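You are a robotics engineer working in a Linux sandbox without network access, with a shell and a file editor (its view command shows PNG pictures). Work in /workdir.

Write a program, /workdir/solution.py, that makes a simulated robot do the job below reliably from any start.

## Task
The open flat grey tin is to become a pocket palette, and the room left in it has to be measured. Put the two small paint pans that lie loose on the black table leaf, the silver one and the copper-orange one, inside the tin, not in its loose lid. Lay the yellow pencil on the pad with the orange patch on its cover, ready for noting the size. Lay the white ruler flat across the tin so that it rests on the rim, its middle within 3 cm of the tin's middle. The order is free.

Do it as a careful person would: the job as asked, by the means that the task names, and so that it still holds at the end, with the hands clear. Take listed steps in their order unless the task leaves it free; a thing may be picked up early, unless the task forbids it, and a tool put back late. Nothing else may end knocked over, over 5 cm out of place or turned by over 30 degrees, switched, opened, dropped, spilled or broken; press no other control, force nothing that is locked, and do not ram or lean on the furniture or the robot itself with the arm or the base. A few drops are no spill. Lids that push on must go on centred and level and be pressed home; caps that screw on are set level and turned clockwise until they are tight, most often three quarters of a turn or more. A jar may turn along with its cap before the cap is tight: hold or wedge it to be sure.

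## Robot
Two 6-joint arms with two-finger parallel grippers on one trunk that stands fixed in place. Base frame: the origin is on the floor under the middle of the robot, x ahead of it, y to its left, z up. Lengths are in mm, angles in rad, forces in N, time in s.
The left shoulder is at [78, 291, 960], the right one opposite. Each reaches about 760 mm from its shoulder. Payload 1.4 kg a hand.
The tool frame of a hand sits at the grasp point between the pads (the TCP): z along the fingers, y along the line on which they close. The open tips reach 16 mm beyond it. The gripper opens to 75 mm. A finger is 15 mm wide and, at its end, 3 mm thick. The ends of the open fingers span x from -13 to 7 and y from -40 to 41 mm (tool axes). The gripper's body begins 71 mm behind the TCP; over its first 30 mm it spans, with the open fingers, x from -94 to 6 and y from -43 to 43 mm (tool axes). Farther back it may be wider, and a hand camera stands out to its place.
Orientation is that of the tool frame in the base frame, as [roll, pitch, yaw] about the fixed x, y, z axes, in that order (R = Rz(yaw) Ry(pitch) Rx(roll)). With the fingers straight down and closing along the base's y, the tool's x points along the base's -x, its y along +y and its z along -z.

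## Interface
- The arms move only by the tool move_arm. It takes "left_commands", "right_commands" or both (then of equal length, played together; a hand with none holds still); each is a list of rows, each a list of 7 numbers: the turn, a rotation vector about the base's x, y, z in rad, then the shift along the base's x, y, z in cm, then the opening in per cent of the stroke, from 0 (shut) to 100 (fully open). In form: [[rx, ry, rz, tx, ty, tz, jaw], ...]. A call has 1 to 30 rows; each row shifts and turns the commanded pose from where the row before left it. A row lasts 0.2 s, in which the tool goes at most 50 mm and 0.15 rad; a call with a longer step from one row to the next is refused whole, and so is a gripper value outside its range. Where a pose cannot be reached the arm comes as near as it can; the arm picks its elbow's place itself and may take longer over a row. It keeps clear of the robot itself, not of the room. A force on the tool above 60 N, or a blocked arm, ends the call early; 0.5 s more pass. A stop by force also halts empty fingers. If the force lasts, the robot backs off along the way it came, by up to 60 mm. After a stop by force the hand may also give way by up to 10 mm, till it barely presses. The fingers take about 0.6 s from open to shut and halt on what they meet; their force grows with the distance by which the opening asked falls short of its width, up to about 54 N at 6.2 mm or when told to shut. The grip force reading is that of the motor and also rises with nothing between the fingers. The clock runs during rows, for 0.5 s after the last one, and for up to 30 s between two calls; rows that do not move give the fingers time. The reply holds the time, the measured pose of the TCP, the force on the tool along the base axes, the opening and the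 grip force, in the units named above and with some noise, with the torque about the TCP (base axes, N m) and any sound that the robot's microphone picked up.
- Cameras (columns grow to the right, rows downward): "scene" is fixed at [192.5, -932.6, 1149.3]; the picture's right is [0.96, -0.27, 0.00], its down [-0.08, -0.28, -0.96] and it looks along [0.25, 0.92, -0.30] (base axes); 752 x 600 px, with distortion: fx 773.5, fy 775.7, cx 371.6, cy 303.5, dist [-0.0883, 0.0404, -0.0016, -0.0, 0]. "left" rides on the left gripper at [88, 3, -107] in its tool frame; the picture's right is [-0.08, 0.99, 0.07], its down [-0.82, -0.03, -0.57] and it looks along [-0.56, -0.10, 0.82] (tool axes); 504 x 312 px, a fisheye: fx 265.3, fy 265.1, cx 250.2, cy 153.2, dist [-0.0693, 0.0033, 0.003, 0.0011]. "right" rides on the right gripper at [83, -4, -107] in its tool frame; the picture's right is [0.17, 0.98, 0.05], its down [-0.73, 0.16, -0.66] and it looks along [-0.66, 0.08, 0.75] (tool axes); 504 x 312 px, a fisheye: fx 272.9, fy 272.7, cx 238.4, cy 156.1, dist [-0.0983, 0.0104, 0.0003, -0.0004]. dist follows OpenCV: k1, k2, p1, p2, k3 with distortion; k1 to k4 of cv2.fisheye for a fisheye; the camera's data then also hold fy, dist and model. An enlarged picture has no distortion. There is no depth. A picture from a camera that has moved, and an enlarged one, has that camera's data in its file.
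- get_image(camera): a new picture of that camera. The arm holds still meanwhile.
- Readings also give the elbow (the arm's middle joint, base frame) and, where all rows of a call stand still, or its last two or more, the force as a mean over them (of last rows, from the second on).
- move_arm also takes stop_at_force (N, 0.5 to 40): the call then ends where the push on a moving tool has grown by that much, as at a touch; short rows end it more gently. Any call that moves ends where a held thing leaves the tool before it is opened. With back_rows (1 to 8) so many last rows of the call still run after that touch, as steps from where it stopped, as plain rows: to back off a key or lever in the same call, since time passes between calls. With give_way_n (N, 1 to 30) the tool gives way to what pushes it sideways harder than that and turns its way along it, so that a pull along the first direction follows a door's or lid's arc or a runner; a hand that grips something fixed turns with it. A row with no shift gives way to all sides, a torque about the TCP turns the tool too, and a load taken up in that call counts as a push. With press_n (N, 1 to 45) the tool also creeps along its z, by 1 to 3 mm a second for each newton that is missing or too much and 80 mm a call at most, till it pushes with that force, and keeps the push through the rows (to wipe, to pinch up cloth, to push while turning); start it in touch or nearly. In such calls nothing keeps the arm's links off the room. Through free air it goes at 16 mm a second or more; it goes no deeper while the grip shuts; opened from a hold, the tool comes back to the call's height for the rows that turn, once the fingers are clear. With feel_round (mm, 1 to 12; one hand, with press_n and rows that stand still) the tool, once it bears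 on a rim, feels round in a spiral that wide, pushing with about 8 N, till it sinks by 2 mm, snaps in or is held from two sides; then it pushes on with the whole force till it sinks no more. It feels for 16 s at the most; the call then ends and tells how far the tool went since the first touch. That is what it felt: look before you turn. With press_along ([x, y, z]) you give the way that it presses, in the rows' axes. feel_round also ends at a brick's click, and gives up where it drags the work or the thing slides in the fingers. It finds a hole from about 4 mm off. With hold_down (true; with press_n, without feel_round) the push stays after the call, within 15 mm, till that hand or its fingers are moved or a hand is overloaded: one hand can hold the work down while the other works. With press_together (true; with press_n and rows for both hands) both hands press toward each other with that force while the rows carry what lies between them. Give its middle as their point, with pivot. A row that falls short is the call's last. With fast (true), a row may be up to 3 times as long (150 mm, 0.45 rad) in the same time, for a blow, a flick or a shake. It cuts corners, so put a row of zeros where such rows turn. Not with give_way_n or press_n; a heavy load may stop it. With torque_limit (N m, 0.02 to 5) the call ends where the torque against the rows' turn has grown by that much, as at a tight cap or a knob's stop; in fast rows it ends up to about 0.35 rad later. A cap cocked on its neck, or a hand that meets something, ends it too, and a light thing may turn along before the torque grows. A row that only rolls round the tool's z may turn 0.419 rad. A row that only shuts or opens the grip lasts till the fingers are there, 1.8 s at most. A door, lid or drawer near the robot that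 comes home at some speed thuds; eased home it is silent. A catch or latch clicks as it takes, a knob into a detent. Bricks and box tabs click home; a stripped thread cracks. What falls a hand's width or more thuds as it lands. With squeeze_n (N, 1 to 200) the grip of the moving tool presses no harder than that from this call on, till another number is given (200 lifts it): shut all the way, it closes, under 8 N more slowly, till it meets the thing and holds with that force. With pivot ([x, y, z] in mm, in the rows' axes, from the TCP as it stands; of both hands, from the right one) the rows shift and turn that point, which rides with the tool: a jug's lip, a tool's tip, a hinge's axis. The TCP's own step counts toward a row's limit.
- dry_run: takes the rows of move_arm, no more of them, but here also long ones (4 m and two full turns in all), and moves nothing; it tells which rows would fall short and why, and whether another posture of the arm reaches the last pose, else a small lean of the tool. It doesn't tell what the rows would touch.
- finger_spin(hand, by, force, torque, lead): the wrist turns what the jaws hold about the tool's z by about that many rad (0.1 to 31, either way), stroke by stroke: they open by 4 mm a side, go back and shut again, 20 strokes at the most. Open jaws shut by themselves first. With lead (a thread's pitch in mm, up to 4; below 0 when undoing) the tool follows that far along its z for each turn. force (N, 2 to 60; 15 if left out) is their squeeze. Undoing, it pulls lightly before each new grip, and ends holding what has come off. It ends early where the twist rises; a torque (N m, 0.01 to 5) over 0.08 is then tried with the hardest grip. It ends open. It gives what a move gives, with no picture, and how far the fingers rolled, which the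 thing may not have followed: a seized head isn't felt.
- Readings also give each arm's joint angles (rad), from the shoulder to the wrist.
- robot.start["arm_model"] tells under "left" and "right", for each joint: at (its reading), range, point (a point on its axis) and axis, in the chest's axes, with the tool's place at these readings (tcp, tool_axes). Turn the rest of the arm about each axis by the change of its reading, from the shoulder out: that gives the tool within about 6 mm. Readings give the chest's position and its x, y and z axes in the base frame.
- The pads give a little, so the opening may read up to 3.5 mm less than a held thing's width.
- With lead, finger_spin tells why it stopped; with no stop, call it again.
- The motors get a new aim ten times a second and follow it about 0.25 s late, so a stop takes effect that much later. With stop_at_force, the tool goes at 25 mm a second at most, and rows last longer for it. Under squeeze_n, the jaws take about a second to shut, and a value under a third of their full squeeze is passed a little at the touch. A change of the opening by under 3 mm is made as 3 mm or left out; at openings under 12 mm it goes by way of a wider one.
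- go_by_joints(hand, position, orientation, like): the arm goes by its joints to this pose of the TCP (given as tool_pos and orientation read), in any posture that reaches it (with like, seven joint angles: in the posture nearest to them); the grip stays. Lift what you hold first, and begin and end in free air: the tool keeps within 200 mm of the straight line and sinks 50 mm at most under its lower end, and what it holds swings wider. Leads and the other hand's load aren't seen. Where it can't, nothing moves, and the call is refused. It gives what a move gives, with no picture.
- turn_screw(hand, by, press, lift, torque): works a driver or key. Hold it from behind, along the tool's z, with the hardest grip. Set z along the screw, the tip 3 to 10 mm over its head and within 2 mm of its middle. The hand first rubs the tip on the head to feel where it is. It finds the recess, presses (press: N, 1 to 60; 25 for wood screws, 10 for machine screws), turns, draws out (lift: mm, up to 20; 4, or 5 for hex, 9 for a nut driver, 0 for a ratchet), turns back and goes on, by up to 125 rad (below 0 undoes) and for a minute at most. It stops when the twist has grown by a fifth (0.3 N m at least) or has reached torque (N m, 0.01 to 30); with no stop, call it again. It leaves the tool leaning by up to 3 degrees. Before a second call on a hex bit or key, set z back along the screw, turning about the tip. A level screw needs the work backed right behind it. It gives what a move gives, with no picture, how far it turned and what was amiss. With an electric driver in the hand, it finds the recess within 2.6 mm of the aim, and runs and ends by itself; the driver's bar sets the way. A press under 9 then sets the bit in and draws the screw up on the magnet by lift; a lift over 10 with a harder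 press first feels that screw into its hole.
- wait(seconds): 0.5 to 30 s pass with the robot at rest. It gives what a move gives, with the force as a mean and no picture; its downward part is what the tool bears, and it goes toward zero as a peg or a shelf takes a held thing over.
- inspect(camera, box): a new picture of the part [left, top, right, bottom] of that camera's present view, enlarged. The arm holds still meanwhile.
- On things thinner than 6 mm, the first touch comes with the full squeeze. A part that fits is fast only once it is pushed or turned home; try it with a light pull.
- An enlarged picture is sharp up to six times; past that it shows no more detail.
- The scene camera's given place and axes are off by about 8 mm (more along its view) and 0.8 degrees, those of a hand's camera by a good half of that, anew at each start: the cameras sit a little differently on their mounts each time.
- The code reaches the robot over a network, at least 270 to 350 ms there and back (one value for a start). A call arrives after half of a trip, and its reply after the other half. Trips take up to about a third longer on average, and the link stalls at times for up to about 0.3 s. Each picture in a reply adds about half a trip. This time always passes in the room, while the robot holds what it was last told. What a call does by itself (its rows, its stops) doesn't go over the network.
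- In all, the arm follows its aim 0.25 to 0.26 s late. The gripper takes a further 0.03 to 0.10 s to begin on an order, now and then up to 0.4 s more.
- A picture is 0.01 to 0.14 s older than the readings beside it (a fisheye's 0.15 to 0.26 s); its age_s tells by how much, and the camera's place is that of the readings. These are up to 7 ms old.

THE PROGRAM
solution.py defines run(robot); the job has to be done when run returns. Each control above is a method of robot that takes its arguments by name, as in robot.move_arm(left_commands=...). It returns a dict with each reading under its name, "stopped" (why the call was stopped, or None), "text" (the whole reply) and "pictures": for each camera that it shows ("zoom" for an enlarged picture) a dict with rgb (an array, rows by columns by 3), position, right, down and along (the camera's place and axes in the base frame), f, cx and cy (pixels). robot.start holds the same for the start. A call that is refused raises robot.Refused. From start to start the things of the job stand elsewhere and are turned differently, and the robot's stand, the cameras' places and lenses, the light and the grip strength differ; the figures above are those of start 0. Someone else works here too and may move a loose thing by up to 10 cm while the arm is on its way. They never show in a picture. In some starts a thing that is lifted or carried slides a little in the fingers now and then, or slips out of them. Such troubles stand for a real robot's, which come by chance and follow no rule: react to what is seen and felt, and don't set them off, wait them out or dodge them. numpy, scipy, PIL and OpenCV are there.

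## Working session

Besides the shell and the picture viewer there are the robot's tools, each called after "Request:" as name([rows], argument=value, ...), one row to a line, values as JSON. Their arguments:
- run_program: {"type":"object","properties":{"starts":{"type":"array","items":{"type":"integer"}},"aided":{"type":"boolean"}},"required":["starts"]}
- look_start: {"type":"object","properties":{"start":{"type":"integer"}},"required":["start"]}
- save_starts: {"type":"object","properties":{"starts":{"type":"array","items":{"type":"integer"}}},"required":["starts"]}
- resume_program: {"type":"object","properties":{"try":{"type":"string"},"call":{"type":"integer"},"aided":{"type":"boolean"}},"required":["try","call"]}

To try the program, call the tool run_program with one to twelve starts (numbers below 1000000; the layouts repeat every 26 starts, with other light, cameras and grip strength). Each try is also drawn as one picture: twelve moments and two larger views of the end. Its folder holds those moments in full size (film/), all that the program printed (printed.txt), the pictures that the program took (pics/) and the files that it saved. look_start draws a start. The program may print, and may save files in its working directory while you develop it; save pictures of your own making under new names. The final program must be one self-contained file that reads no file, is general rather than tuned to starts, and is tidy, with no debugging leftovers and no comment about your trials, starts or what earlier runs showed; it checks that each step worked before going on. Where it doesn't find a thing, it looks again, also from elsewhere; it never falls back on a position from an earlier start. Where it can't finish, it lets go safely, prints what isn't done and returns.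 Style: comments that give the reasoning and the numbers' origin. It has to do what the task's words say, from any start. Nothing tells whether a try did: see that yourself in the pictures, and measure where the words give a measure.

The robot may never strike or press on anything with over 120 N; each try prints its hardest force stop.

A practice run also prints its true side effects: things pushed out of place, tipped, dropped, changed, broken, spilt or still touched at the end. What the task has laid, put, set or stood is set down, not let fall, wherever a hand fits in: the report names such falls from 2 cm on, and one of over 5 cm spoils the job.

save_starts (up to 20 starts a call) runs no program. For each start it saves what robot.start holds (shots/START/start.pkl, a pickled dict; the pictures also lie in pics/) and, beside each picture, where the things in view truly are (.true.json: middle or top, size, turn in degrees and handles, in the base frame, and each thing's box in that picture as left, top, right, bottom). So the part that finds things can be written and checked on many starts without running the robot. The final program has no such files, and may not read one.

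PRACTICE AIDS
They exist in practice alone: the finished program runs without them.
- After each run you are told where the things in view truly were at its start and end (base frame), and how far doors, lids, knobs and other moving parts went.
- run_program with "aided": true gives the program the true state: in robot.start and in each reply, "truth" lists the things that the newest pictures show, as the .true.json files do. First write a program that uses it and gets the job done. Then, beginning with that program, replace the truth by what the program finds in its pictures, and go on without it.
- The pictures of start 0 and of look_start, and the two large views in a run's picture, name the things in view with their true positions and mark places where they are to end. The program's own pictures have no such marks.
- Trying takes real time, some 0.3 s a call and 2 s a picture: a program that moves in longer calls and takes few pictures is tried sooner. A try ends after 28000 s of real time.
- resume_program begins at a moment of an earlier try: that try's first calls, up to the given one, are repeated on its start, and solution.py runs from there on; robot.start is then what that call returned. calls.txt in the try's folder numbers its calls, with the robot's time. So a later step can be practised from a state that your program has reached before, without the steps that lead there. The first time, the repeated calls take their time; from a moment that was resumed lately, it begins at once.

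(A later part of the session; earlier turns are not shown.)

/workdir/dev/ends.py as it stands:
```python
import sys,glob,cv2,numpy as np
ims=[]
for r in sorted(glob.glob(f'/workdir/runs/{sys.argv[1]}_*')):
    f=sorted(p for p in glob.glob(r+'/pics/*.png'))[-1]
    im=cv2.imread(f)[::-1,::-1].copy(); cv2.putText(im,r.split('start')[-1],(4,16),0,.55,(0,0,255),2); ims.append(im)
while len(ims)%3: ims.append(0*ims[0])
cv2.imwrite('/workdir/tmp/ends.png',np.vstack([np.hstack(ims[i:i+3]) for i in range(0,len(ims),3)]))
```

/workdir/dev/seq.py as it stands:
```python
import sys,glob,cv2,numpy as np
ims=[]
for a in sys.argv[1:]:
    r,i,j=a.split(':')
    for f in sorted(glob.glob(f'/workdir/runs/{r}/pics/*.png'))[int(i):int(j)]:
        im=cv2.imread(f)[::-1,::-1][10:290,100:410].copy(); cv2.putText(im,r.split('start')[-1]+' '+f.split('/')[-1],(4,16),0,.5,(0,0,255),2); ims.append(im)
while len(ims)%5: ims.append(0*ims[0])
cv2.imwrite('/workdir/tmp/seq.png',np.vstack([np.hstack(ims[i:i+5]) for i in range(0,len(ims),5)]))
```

View /workdir/tmp/seq.png

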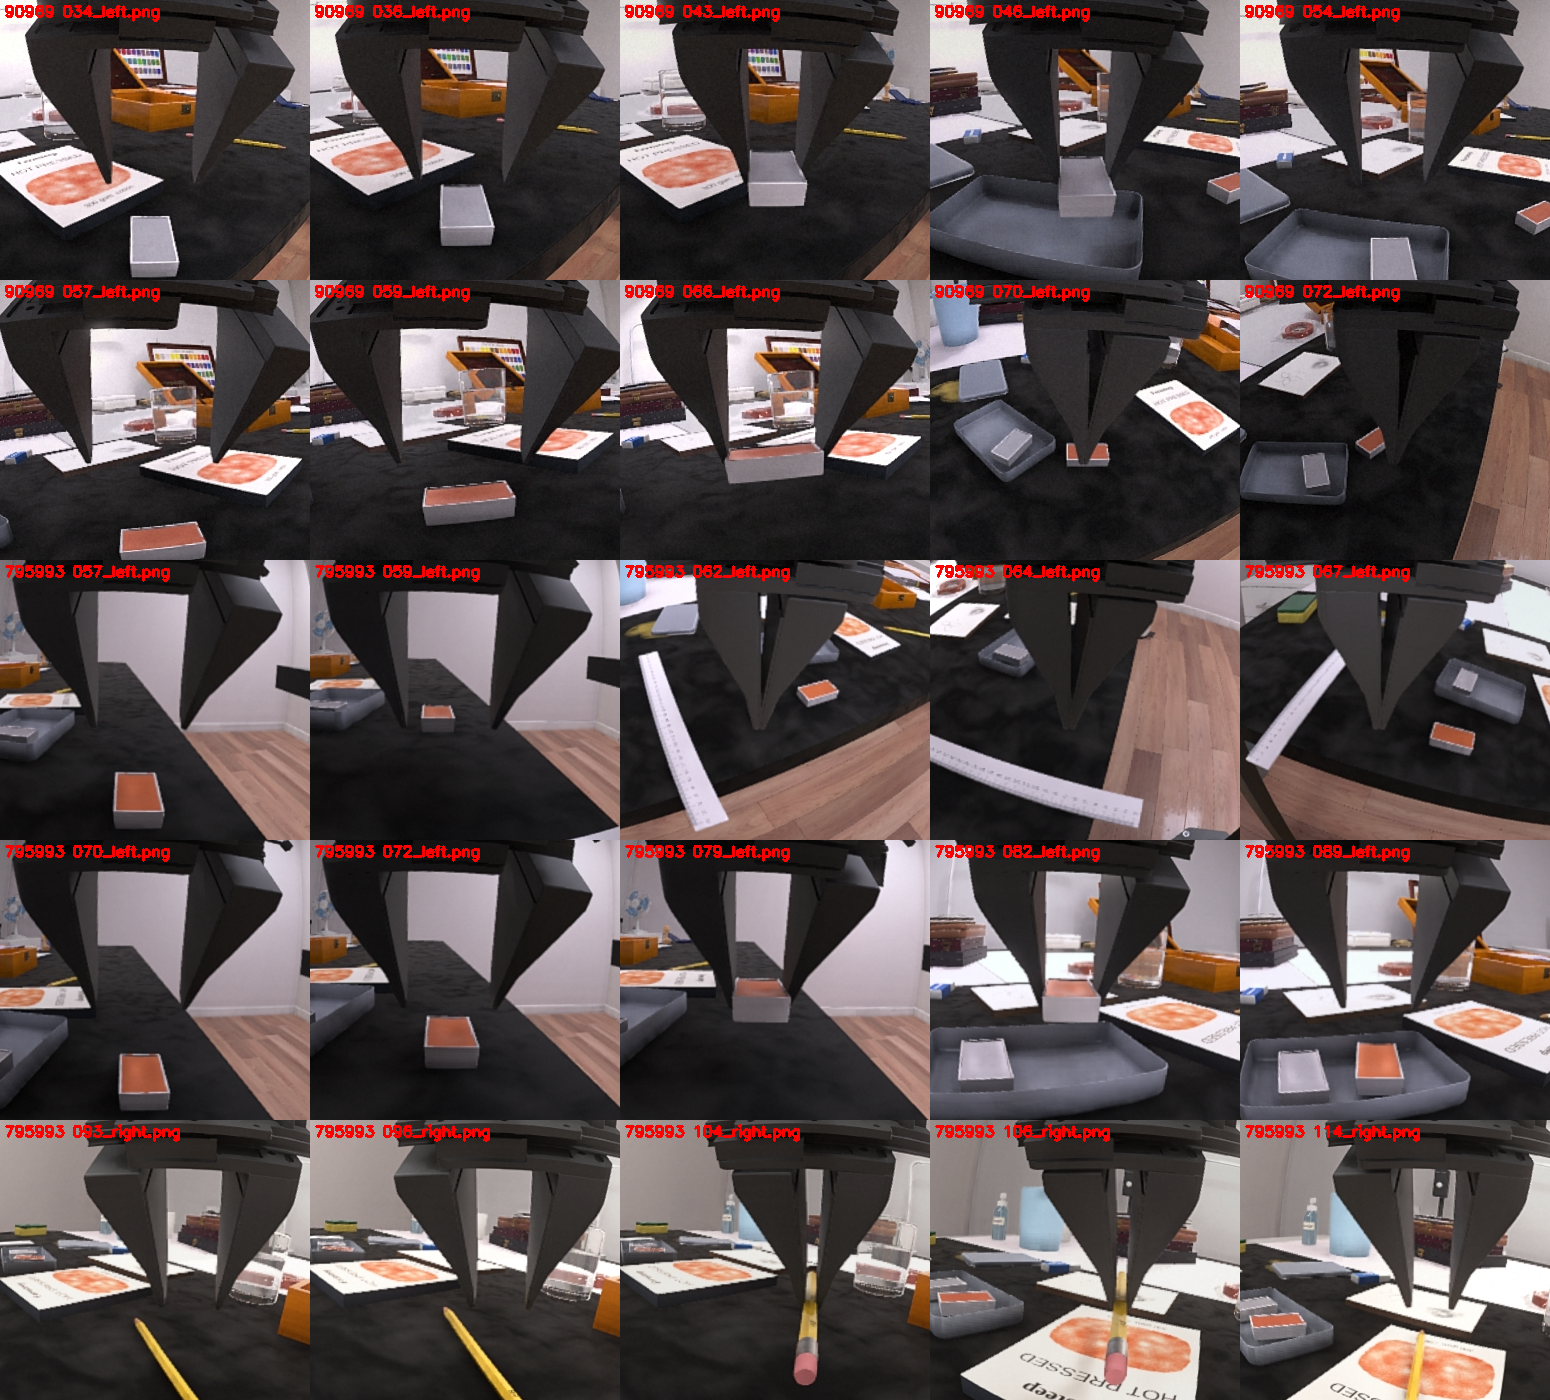

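View /workdir/tmp/ends.png

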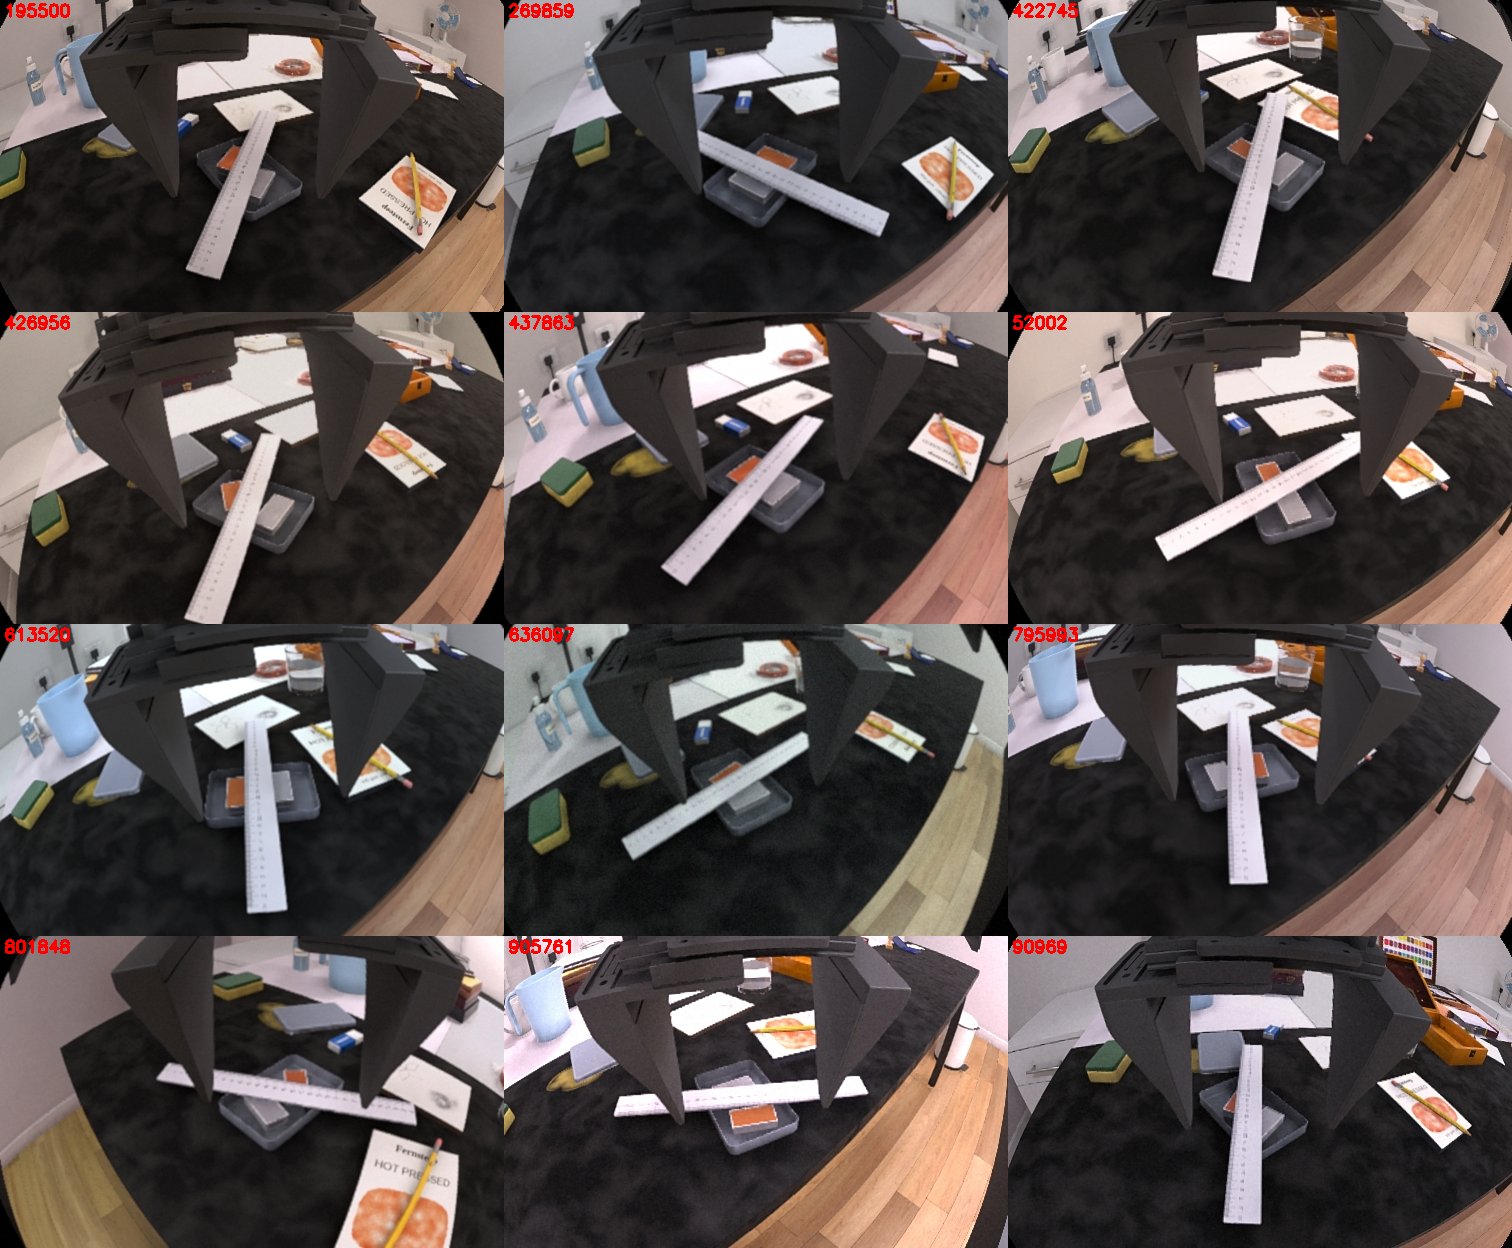

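Request:
run_program(starts=[651391,929124,176348,980555,427458,24953,371878,698049,478820,312841,666184,274549])

```text
start 651391: the program ran to its end; ended at 260 s after 108 calls; force stops 0; side effects: none; picture: runs/021_start651391/film.png
truly, at the start (base frame, mm): metallic silver paint pan middle [391.0, 89.0, 782.0], turned -104.0 degrees; grey flat tin top [548.0, 187.0, 779.0], turned 69.0 degrees; metallic copper paint pan middle [441.0, 225.0, 782.0], turned -56.0 degrees; pencil middle [369.0, -192.0, 779.0], turned 72.0 degrees; hot pressed pocket pad middle [512.0, -40.0, 782.0]; white ruler middle [488.0, 376.0, 777.0], turned 9.0 degrees; grey flat tin middle [548.0, 187.0, 784.0], turned 69.0 degrees; water glass middle [627.0, -196.0, 822.0], turned -117.0 degrees; grey flat tin lid middle [708.0, 210.0, 780.0], turned -81.0 degrees
truly, at the end (base frame, mm): metallic silver paint pan middle [529.0, 193.0, 786.0], turned -21.0 degrees; grey flat tin top [553.0, 185.0, 779.0], turned 69.0 degrees; metallic copper paint pan middle [569.0, 177.0, 786.0], turned 159.0 degrees; pencil middle [507.0, -38.0, 790.0], turned -4.0 degrees; hot pressed pocket pad middle [512.0, -40.0, 782.0]; white ruler middle [555.0, 186.0, 794.0], turned 70.0 degrees; grey flat tin middle [553.0, 185.0, 784.0], turned 69.0 degrees; water glass middle [627.0, -196.0, 822.0], turned -117.0 degrees
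truly, parts that move: lid stay turns from 0 (shut) to 145 (open) degrees: 145 at the start, 145 to 145 on the way, 145 at the end; lid stay turns from 0 (shut) to 145 (open) degrees: 145 at the start, 145 to 145 on the way, 145 at the end; lid stay turns from 0 (shut) to 145 (open) degrees: 145 at the start, 145 to 145 on the way, 145 at the end; lower elastic cord slides from 0 (shut) to 3 (open) mm: -0 at the start, -0 to -0 on the way, -0 at the end; maroon pencil case hasp turns from 0 (shut) to 120 (open) degrees: -0 at the start, -0 to -0 on the way, -0 at the end

start 929124: the program ran to its end; ended at 342 s after 140 calls; force stops 0; side effects: none; picture: runs/021_start929124/film.png
truly, at the start (base frame, mm): metallic silver paint pan middle [501.0, 162.0, 793.0], turned -41.0 degrees; grey flat tin top [663.0, 82.0, 790.0], turned 4.0 degrees; metallic copper paint pan middle [514.0, 37.0, 793.0], turned 91.0 degrees; pencil middle [588.0, -311.0, 791.0], turned 120.0 degrees; hot pressed pocket pad middle [580.0, -115.0, 793.0]; white ruler middle [706.0, 244.0, 789.0], turned 6.0 degrees; grey flat tin middle [663.0, 82.0, 796.0], turned 4.0 degrees
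truly, at the end (base frame, mm): metallic silver paint pan middle [664.0, 101.0, 797.0], turned -85.0 degrees; grey flat tin top [663.0, 82.0, 790.0], turned 5.0 degrees; metallic copper paint pan middle [675.0, 48.0, 797.0], turned 80.0 degrees; pencil middle [580.0, -122.0, 802.0], turned -140.0 degrees; hot pressed pocket pad middle [580.0, -115.0, 793.0]; white ruler middle [658.0, 83.0, 806.0], turned -35.0 degrees; grey flat tin middle [663.0, 82.0, 796.0], turned 5.0 degrees
truly, parts that move: lid stay turns from 0 (shut) to 145 (open) degrees: 145 at the start, 145 to 145 on the way, 145 at the end; lid stay turns from 0 (shut) to 145 (open) degrees: 145 at the start, 145 to 145 on the way, 145 at the end; lid stay turns from 0 (shut) to 145 (open) degrees: 145 at the start, 145 to 145 on the way, 145 at the end
Setback: the copper pan did not show where expected.
Setback: a move ended early (stopped in row 10 (left hand): the held thing left the tool; the commanded pose is now the measured one).

start 176348: the program ran to its end; ended at 255 s after 111 calls; force stops 0; side effects: none; picture: runs/021_start176348/film.png
truly, at the start (base frame, mm): metallic silver paint pan middle [353.0, 88.0, 779.0], turned 119.0 degrees; grey flat tin top [449.0, 10.0, 776.0], turned -45.0 degrees; metallic copper paint pan middle [322.0, -34.0, 779.0], turned 149.0 degrees; pencil middle [332.0, -389.0, 777.0], turned -111.0 degrees; hot pressed pocket pad middle [344.0, -184.0, 779.0]; white ruler middle [404.0, 216.0, 775.0], turned 15.0 degrees; grey flat tin middle [449.0, 10.0, 782.0], turned -45.0 degrees; eraser middle [606.0, 23.0, 779.0], turned 12.0 degrees; sponge middle [606.0, 305.0, 789.0]; grey flat tin lid middle [649.0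, 129.0, 777.0], turned -128.0 degrees; pencil drawing block middle [616.0, -100.0, 777.0], turned -87.0 degrees; water glass middle [640.0, -269.0, 819.0], turned -74.0 degrees
truly, at the end (base frame, mm): metallic silver paint pan middle [465.0, 26.0, 783.0], turned 45.0 degrees; grey flat tin top [450.0, 11.0, 776.0], turned -45.0 degrees; metallic copper paint pan middle [432.0, -9.0, 783.0], turned 45.0 degrees; pencil middle [349.0, -186.0, 788.0], turned 150.0 degrees; hot pressed pocket pad middle [344.0, -184.0, 779.0]; white ruler middle [450.0, 12.0, 792.0], turned -45.0 degrees; grey flat tin middle [450.0, 11.0, 782.0], turned -45.0 degrees; sponge middle [606.0, 305.0, 789.0]; water glass middle [640.0, -269.0, 819.0], turned -74.0 degrees; wooden sketch box middle [659.0, -457.0, 797.0], turned -91.0 degrees; lid stay middle [719.0, -380.0, 847.0], turned to 145.0 degrees (shut 0.0, open 145.0)
truly, parts that move: lid stay turns from 0 (shut) to 145 (open) degrees: 145 at the start, 145 to 145 on the way, 145 at the end; lid stay turns from 0 (shut) to 145 (open) degrees: 145 at the start, 145 to 145 on the way, 145 at the end; lid stay turns from 0 (shut) to 145 (open) degrees: 145 at the start, 145 to 145 on the way, 145 at the end; mister pump button slides from 0 (shut) to 6 (open) mm: -0 at the start, -0 to -0 on the way, -0 at the end
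Setback: the silver pan did not show where expected.

start 980555: the program ran to its end; ended at 260 s after 111 calls; force stops 0; side effects: none; picture: runs/021_start980555/film.png
truly, at the start (base frame, mm): metallic silver paint pan middle [391.0, 59.0, 794.0], turned -145.0 degrees; grey flat tin top [502.0, 60.0, 791.0], turned 85.0 degrees; metallic copper paint pan middle [452.0, 165.0, 794.0], turned 148.0 degrees; pencil middle [438.0, -298.0, 792.0], turned 111.0 degrees; hot pressed pocket pad middle [483.0, -96.0, 794.0]; white ruler middle [446.0, 371.0, 790.0], turned -4.0 degrees; grey flat tin middle [502.0, 60.0, 797.0], turned 85.0 degrees; grey flat tin lid middle [687.0, 165.0, 792.0], turned -61.0 degrees; pencil drawing block middle [669.0, -47.0, 792.0], turned -86.0 degrees; water glass middle [661.0, -244.0, 834.0], turned -56.0 degrees; eraser middle [720.0, 75.0, 794.0], turned 3.0 degrees; sponge middle [712.0, 423.0, 803.0]
truly, at the end (base frame, mm): metallic silver paint pan middle [472.0, 65.0, 798.0], turned -20.0 degrees; grey flat tin top [501.0, 63.0, 791.0], turned 85.0 degrees; metallic copper paint pan middle [519.0, 61.0, 798.0], turned 70.0 degrees; pencil middle [483.0, -97.0, 803.0], turned -175.0 degrees; hot pressed pocket pad middle [483.0, -96.0, 794.0]; white ruler middle [500.0, 65.0, 807.0], turned 65.0 degrees; grey flat tin middle [501.0, 63.0, 797.0], turned 85.0 degrees; water glass middle [661.0, -244.0, 834.0], turned -56.0 degrees
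truly, parts that move: lid stay turns from 0 (shut) to 145 (open) degrees: 145 at the start, 145 to 145 on the way, 145 at the end; lid stay turns from 0 (shut) to 145 (open) degrees: 145 at the start, 145 to 145 on the way, 145 at the end; lid stay turns from 0 (shut) to 145 (open) degrees: 145 at the start, 145 to 145 on the way, 145 at the end
Setback: the silver pan did not show where expected.

start 427458: the program ran to its end; ended at 237 s after 106 calls; force stops 0; side effects: none; picture: runs/021_start427458/film.png
truly, at the start (base frame, mm): metallic silver paint pan middle [353.0, -21.0, 777.0], turned 124.0 degrees; grey flat tin top [484.0, 58.0, 774.0], turned -168.0 degrees; metallic copper paint pan middle [369.0, 67.0, 777.0], turned -21.0 degrees; pencil middle [406.0, -386.0, 774.0], turned 164.0 degrees; hot pressed pocket pad middle [473.0, -151.0, 777.0]; white ruler middle [498.0, 220.0, 772.0], turned -3.0 degrees; grey flat tin middle [484.0, 58.0, 779.0], turned -168.0 degrees; water glass middle [613.0, -228.0, 817.0], turned -131.0 degrees; pencil drawing block middle [669.0, -81.0, 775.0], turned -87.0 degrees; eraser middle [707.0, 46.0, 777.0], turned 9.0 degrees
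truly, at the end (base frame, mm): metallic silver paint pan middle [480.0, 74.0, 781.0], turned 102.0 degrees; grey flat tin top [485.0, 54.0, 774.0], turned -168.0 degrees; metallic copper paint pan middle [491.0, 30.0, 781.0], turned 102.0 degrees; pencil middle [476.0, -154.0, 786.0], turned 166.0 degrees; hot pressed pocket pad middle [473.0, -151.0, 777.0]; white ruler middle [485.0, 54.0, 789.0], turned 12.0 degrees; grey flat tin middle [485.0, 54.0, 779.0], turned -168.0 degrees; sponge middle [641.0, 397.0, 786.0]; water glass middle [613.0, -228.0, 817.0], turned -131.0 degrees
truly, parts that move: lid stay turns from 0 (shut) to 145 (open) degrees: 145 at the start, 145 to 145 on the way, 145 at the end; lid stay turns from 0 (shut) to 145 (open) degrees: 145 at the start, 145 to 145 on the way, 145 at the end; lid stay turns from 0 (shut) to 145 (open) degrees: 145 at the start, 145 to 145 on the way, 145 at the end; lower elastic cord slides from 0 (shut) to 3 (open) mm: -0 at the start, -0 to -0 on the way, -0 at the end

start 24953: the program ran to its end; ended at 283 s after 128 calls; force stops 0; side effects: none; picture: runs/021_start24953/film.png
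truly, at the start (base frame, mm): metallic silver paint pan middle [324.0, 67.0, 779.0], turned -170.0 degrees; grey flat tin top [459.0, 99.0, 776.0], turned -117.0 degrees; metallic copper paint pan middle [326.0, 221.0, 779.0], turned 133.0 degrees; pencil middle [495.0, -322.0, 777.0], turned 1.0 degrees; hot pressed pocket pad middle [494.0, -156.0, 779.0]; white ruler middle [437.0, 375.0, 774.0], turned 20.0 degrees; grey flat tin middle [459.0, 99.0, 781.0], turned -117.0 degrees; pencil drawing block middle [635.0, 36.0, 777.0], turned -81.0 degrees; water glass middle [688.0, -99.0, 819.0], turned -69.0 degrees; grey flat tin lid middle [640.0, 269.0, 777.0], turned -65.0 degrees
truly, at the end (base frame, mm): metallic silver paint pan middle [475.0, 89.0, 783.0], turned -27.0 degrees; grey flat tin top [459.0, 99.0, 776.0], turned -117.0 degrees; metallic copper paint pan middle [434.0, 113.0, 783.0], turned 139.0 degrees; pencil middle [487.0, -153.0, 788.0], turned -30.0 degrees; hot pressed pocket pad middle [494.0, -156.0, 779.0]; white ruler middle [459.0, 102.0, 791.0], turned 44.0 degrees; grey flat tin middle [459.0, 99.0, 781.0], turned -117.0 degrees; sponge middle [647.0, 497.0, 788.0]; grey flat tin lid middle [640.0, 269.0, 777.0], turned -65.0 degrees
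truly, parts that move: lid stay turns from 0 (shut) to 145 (open) degrees: 145 at the start, 145 to 145 on the way, 145 at the end; lid stay turns from 0 (shut) to 145 (open) degrees: 145 at the start, 145 to 145 on the way, 145 at the end; lid stay turns from 0 (shut) to 145 (open) degrees: 145 at the start, 145 to 145 on the way, 145 at the end; lower elastic cord slides from 0 (shut) to 3 (open) mm: -0 at the start, -0 to -0 on the way, -0 at the end; third elastic loop slides from 0 (shut) to 5 (open) mm: -0 at the start, -0 to -0 on the way, -0 at the end; fifth elastic loop slides from 0 (shut) to 5 (open) mm: -0 at the start, -0 to -0 on the way, -0 at the end
Setback: the silver pan did not come down on its seat.

start 371878: the program ran to its end; ended at 264 s after 113 calls; force stops 0; side effects: none; picture: runs/021_start371878/film.png
truly, at the start (base frame, mm): metallic silver paint pan middle [357.0, 134.0, 786.0], turned -174.0 degrees; grey flat tin top [479.0, 79.0, 783.0], turned 29.0 degrees; metallic copper paint pan middle [376.0, -38.0, 786.0], turned 85.0 degrees; pencil middle [533.0, -350.0, 784.0], turned 56.0 degrees; hot pressed pocket pad middle [396.0, -134.0, 786.0]; white ruler middle [398.0, 207.0, 782.0], turned 1.0 degrees; grey flat tin middle [479.0, 79.0, 789.0], turned 29.0 degrees; grey flat tin lid middle [654.0, 143.0, 784.0], turned -109.0 degrees; sponge middle [605.0, 358.0, 795.0]; water glass middle [612.0, -217.0, 826.0], turned -101.0 degrees; eraser middle [661.0, 48.0, 786.0], turned -14.0 degrees; pencil drawing block middle [632.0, -68.0, 784.0], turned -85.0 degrees
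truly, at the end (base frame, mm): metallic silver paint pan middle [467.0, 103.0, 790.0], turned -61.0 degrees; grey flat tin top [477.0, 82.0, 783.0], turned 29.0 degrees; metallic copper paint pan middle [488.0, 55.0, 790.0], turned 119.0 degrees; pencil middle [388.0, -132.0, 795.0], turned -11.0 degrees; hot pressed pocket pad middle [396.0, -134.0, 786.0]; white ruler middle [476.0, 83.0, 799.0], turned 59.0 degrees; grey flat tin middle [477.0, 82.0, 789.0], turned 29.0 degrees; sponge middle [605.0, 358.0, 795.0]; water glass middle [612.0, -217.0, 826.0], turned -101.0 degrees; wooden sketch box middle [685.0, -423.0, 804.0], turned -89.0 degrees
truly, parts that move: lid stay turns from 0 (shut) to 145 (open) degrees: 145 at the start, 145 to 145 on the way, 145 at the end; lid stay turns from 0 (shut) to 145 (open) degrees: 145 at the start, 145 to 145 on the way, 145 at the end; lid stay turns from 0 (shut) to 145 (open) degrees: 145 at the start, 145 to 145 on the way, 145 at the end; first elastic loop slides from 0 (shut) to 5 (open) mm: -0 at the start, -0 to -0 on the way, -0 at the end
Setback: the ruler did not show where expected.

start 698049: the program ran to its end; ended at 270 s after 113 calls; force stops 0; side effects: none; picture: runs/021_start698049/film.png
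truly, at the start (base frame, mm): metallic silver paint pan middle [498.0, 36.0, 791.0], turned 166.0 degrees; grey flat tin top [559.0, 205.0, 788.0], turned -72.0 degrees; metallic copper paint pan middle [453.0, 173.0, 791.0], turned -142.0 degrees; pencil middle [530.0, -295.0, 789.0], turned -31.0 degrees; hot pressed pocket pad middle [570.0, -127.0, 791.0]; white ruler middle [511.0, 285.0, 787.0], turned 9.0 degrees; grey flat tin middle [559.0, 205.0, 794.0], turned -72.0 degrees
truly, at the end (base frame, mm): metallic silver paint pan middle [584.0, 209.0, 795.0], turned -163.0 degrees; grey flat tin top [560.0, 205.0, 788.0], turned -72.0 degrees; metallic copper paint pan middle [535.0, 200.0, 795.0], turned -162.0 degrees; pencil middle [565.0, -121.0, 800.0], turned -31.0 degrees; hot pressed pocket pad middle [570.0, -127.0, 791.0]; white ruler middle [563.0, 209.0, 804.0], turned -42.0 degrees; grey flat tin middle [560.0, 205.0, 794.0], turned -72.0 degrees
truly, parts that move: lid stay turns from 0 (shut) to 145 (open) degrees: 145 at the start, 145 to 145 on the way, 145 at the end; lid stay turns from 0 (shut) to 145 (open) degrees: 145 at the start, 145 to 145 on the way, 145 at the end; lid stay turns from 0 (shut) to 145 (open) degrees: 145 at the start, 145 to 145 on the way, 145 at the end
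Setback: the silver pan did not show where expected.

start 478820: the program ran to its end; ended at 249 s after 107 calls; force stops 0; side effects: none; picture: runs/021_start478820/film.png
truly, at the start (base frame, mm): metallic silver paint pan middle [344.0, -194.0, 777.0], turned 124.0 degrees; grey flat tin top [488.0, 13.0, 774.0], turned -98.0 degrees; metallic copper paint pan middle [395.0, -82.0, 777.0], turned -107.0 degrees; pencil middle [419.0, -424.0, 775.0], turned -75.0 degrees; hot pressed pocket pad middle [507.0, -228.0, 777.0]; white ruler middle [465.0, 147.0, 773.0], turned 1.0 degrees; grey flat tin middle [488.0, 13.0, 780.0], turned -98.0 degrees; water glass middle [654.0, -326.0, 817.0], turned -131.0 degrees; pencil drawing block middle [649.0, -134.0, 775.0], turned -90.0 degrees
truly, at the end (base frame, mm): metallic silver paint pan middle [470.0, 15.0, 781.0], turned 173.0 degrees; grey flat tin top [493.0, 13.0, 774.0], turned -97.0 degrees; metallic copper paint pan middle [517.0, 9.0, 781.0], turned -172.0 degrees; pencil middle [501.0, -237.0, 786.0], turned 48.0 degrees; hot pressed pocket pad middle [507.0, -228.0, 777.0]; white ruler middle [492.0, 12.0, 790.0], turned 73.0 degrees; grey flat tin middle [493.0, 13.0, 780.0], turned -97.0 degrees; water glass middle [654.0, -326.0, 817.0], turned -131.0 degrees; wooden sketch box middle [674.0, -492.0, 795.0], turned -94.0 degrees; sponge middle [683.0, 286.0, 786.0]
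truly, parts that move: lid stay turns from 0 (shut) to 145 (open) degrees: 145 at the start, 145 to 145 on the way, 145 at the end; lid stay turns from 0 (shut) to 145 (open) degrees: 145 at the start, 145 to 145 on the way, 145 at the end; lid stay turns from 0 (shut) to 145 (open) degrees: 145 at the start, 145 to 145 on the way, 145 at the end; first elastic loop slides from 0 (shut) to 5 (open) mm: -0 at the start, -0 to -0 on the way, -0 at the end; third elastic loop slides from 0 (shut) to 5 (open) mm: -0 at the start, -0 to -0 on the way, -0 at the end; second elastic loop slides from 0 (shut) to 5 (open) mm: -0 at the start, -0 to -0 on the way, -0 at the end

start 312841: the program ran to its end; ended at 232 s after 107 calls; force stops 0; side effects: none; picture: runs/021_start312841/film.png
truly, at the start (base frame, mm): metallic silver paint pan middle [373.0, -5.0, 785.0], turned 42.0 degrees; grey flat tin top [579.0, 177.0, 782.0], turned 12.0 degrees; metallic copper paint pan middle [430.0, 255.0, 785.0], turned -130.0 degrees; pencil middle [527.0, -263.0, 782.0], turned -148.0 degrees; hot pressed pocket pad middle [523.0, -62.0, 785.0]; white ruler middle [593.0, 368.0, 780.0], turned -12.0 degrees; grey flat tin middle [579.0, 177.0, 787.0], turned 12.0 degrees; sponge middle [646.0, 436.0, 794.0]; grey flat tin lid middle [711.0, 220.0, 783.0], turned -84.0 degrees
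truly, at the end (base frame, mm): metallic silver paint pan middle [576.0, 197.0, 789.0], turned 102.0 degrees; grey flat tin top [580.0, 177.0, 782.0], turned 12.0 degrees; metallic copper paint pan middle [590.0, 151.0, 789.0], turned -78.0 degrees; pencil middle [526.0, -62.0, 794.0], turned -177.0 degrees; hot pressed pocket pad middle [523.0, -62.0, 785.0]; white ruler middle [582.0, 176.0, 797.0], turned 12.0 degrees; grey flat tin middle [580.0, 177.0, 787.0], turned 12.0 degrees; sponge middle [646.0, 436.0, 794.0]
truly, parts that move: lid stay turns from 0 (shut) to 145 (open) degrees: 145 at the start, 145 to 145 on the way, 145 at the end; black pastel case hasp turns from 0 (shut) to 120 (open) degrees: -0 at the start, -0 to -0 on the way, -0 at the end; lid stay turns from 0 (shut) to 145 (open) degrees: 145 at the start, 145 to 145 on the way, 145 at the end; lid stay turns from 0 (shut) to 145 (open) degrees: 145 at the start, 145 to 145 on the way, 145 at the end; mister pump button slides from 0 (shut) to 6 (open) mm: -0 at the start, -0 to -0 on the way, -0 at the end

start 666184: the program ran to its end; ended at 246 s after 107 calls; force stops 0; side effects: none; picture: runs/021_start666184/film.png
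truly, at the start (base frame, mm): metallic silver paint pan middle [375.0, 45.0, 784.0], turned 168.0 degrees; grey flat tin top [487.0, 107.0, 781.0], turned 106.0 degrees; metallic copper paint pan middle [334.0, 291.0, 784.0], turned 0.0 degrees; pencil middle [526.0, -238.0, 782.0], turned -114.0 degrees; hot pressed pocket pad middle [389.0, -98.0, 784.0]; white ruler middle [417.0, 399.0, 779.0], turned 8.0 degrees; grey flat tin middle [487.0, 107.0, 786.0], turned 106.0 degrees; water glass middle [634.0, -147.0, 824.0], turned -90.0 degrees; pencil drawing block middle [665.0, 39.0, 782.0], turned -81.0 degrees
truly, at the end (base frame, mm): metallic silver paint pan middle [470.0, 102.0, 788.0], turned -164.0 degrees; grey flat tin top [490.0, 108.0, 781.0], turned 106.0 degrees; metallic copper paint pan middle [518.0, 118.0, 788.0], turned -164.0 degrees; pencil middle [393.0, -100.0, 793.0], turned 169.0 degrees; hot pressed pocket pad middle [389.0, -98.0, 784.0]; white ruler middle [491.0, 110.0, 796.0], turned -64.0 degrees; grey flat tin middle [490.0, 108.0, 786.0], turned 106.0 degrees; sponge middle [612.0, 461.0, 793.0]
truly, parts that move: lid stay turns from 0 (shut) to 145 (open) degrees: 145 at the start, 145 to 145 on the way, 145 at the end; lid stay turns from 0 (shut) to 145 (open) degrees: 145 at the start, 145 to 145 on the way, 145 at the end; lid stay turns from 0 (shut) to 145 (open) degrees: 145 at the start, 145 to 145 on the way, 145 at the end; first elastic loop slides from 0 (shut) to 5 (open) mm: -0 at the start, -0 to -0 on the way, -0 at the end; second elastic loop slides from 0 (shut) to 5 (open) mm: -0 at the start, -0 to -0 on the way, -0 at the end

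start 274549: the program ran to its end; ended at 251 s after 107 calls; force stops 0; side effects: none; picture: runs/021_start274549/film.png
truly, at the start (base frame, mm): metallic silver paint pan middle [368.0, 58.0, 777.0], turned 37.0 degrees; grey flat tin top [503.0, 3.0, 774.0], turned 154.0 degrees; metallic copper paint pan middle [411.0, 178.0, 777.0], turned 23.0 degrees; pencil middle [540.0, -388.0, 775.0], turned 66.0 degrees; hot pressed pocket pad middle [475.0, -145.0, 777.0]; white ruler middle [586.0, 253.0, 773.0], turned 7.0 degrees; grey flat tin middle [503.0, 3.0, 780.0], turned 154.0 degrees; pencil drawing block middle [663.0, -63.0, 775.0], turned -84.0 degrees; water glass middle [687.0, -228.0, 817.0], turned -120.0 degrees; grey flat tin lid middle [691.0, 165.0, 775.0], turned -96.0 degrees
truly, at the end (base frame, mm): metallic silver paint pan middle [493.0, -23.0, 781.0], turned 64.0 degrees; grey flat tin top [503.0, 3.0, 774.0], turned 154.0 degrees; metallic copper paint pan middle [512.0, 22.0, 781.0], turned 64.0 degrees; pencil middle [478.0, -146.0, 786.0], turned -179.0 degrees; hot pressed pocket pad middle [475.0, -145.0, 777.0]; white ruler middle [504.0, 2.0, 790.0], turned -26.0 degrees; grey flat tin middle [503.0, 3.0, 780.0], turned 154.0 degrees; sponge middle [700.0, 349.0, 787.0]
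truly, parts that move: lid stay turns from 0 (shut) to 145 (open) degrees: 145 at the start, 145 to 145 on the way, 145 at the end; lid stay turns from 0 (shut) to 145 (open) degrees: 145 at the start, 145 to 145 on the way, 145 at the end; lid stay turns from 0 (shut) to 145 (open) degrees: 145 at the start, 145 to 145 on the way, 145 at the end; mister pump button slides from 0 (shut) to 6 (open) mm: -0 at the start, -0 to -0 on the way, -0 at the end; sketch box lid turns from 0 (shut) to 145 (open) degrees: 145 at the start, 145 to 145 on the way, 145 at the end
```

```bash
cd /workdir && cmp solution.py tmp/final_020.py && cmp solution.py runs/021_start24953/solution.py && echo same && grep -c "Not done" runs/02[01]_*/printed.txt | grep -v ":0"; cat runs/02[01]_*/printed.txt | sed 's/row [0-9]*/row N/' | sort | uniq -c; python dev/ends.py 021 && python dev/seq.py 021_start24953:18:28 021_start929124:23:43
```

```text
same
      3 Setback: a move ended early (stopped in row N (left hand): the held thing left the tool; the commanded pose is now the measured one).
      4 Setback: the copper pan did not show where expected.
      1 Setback: the pencil did not show where expected.
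      1 Setback: the ruler did not show where expected.
      1 Setback: the silver pan did not come down on its seat.
      5 Setback: the silver pan did not show where expected.
```

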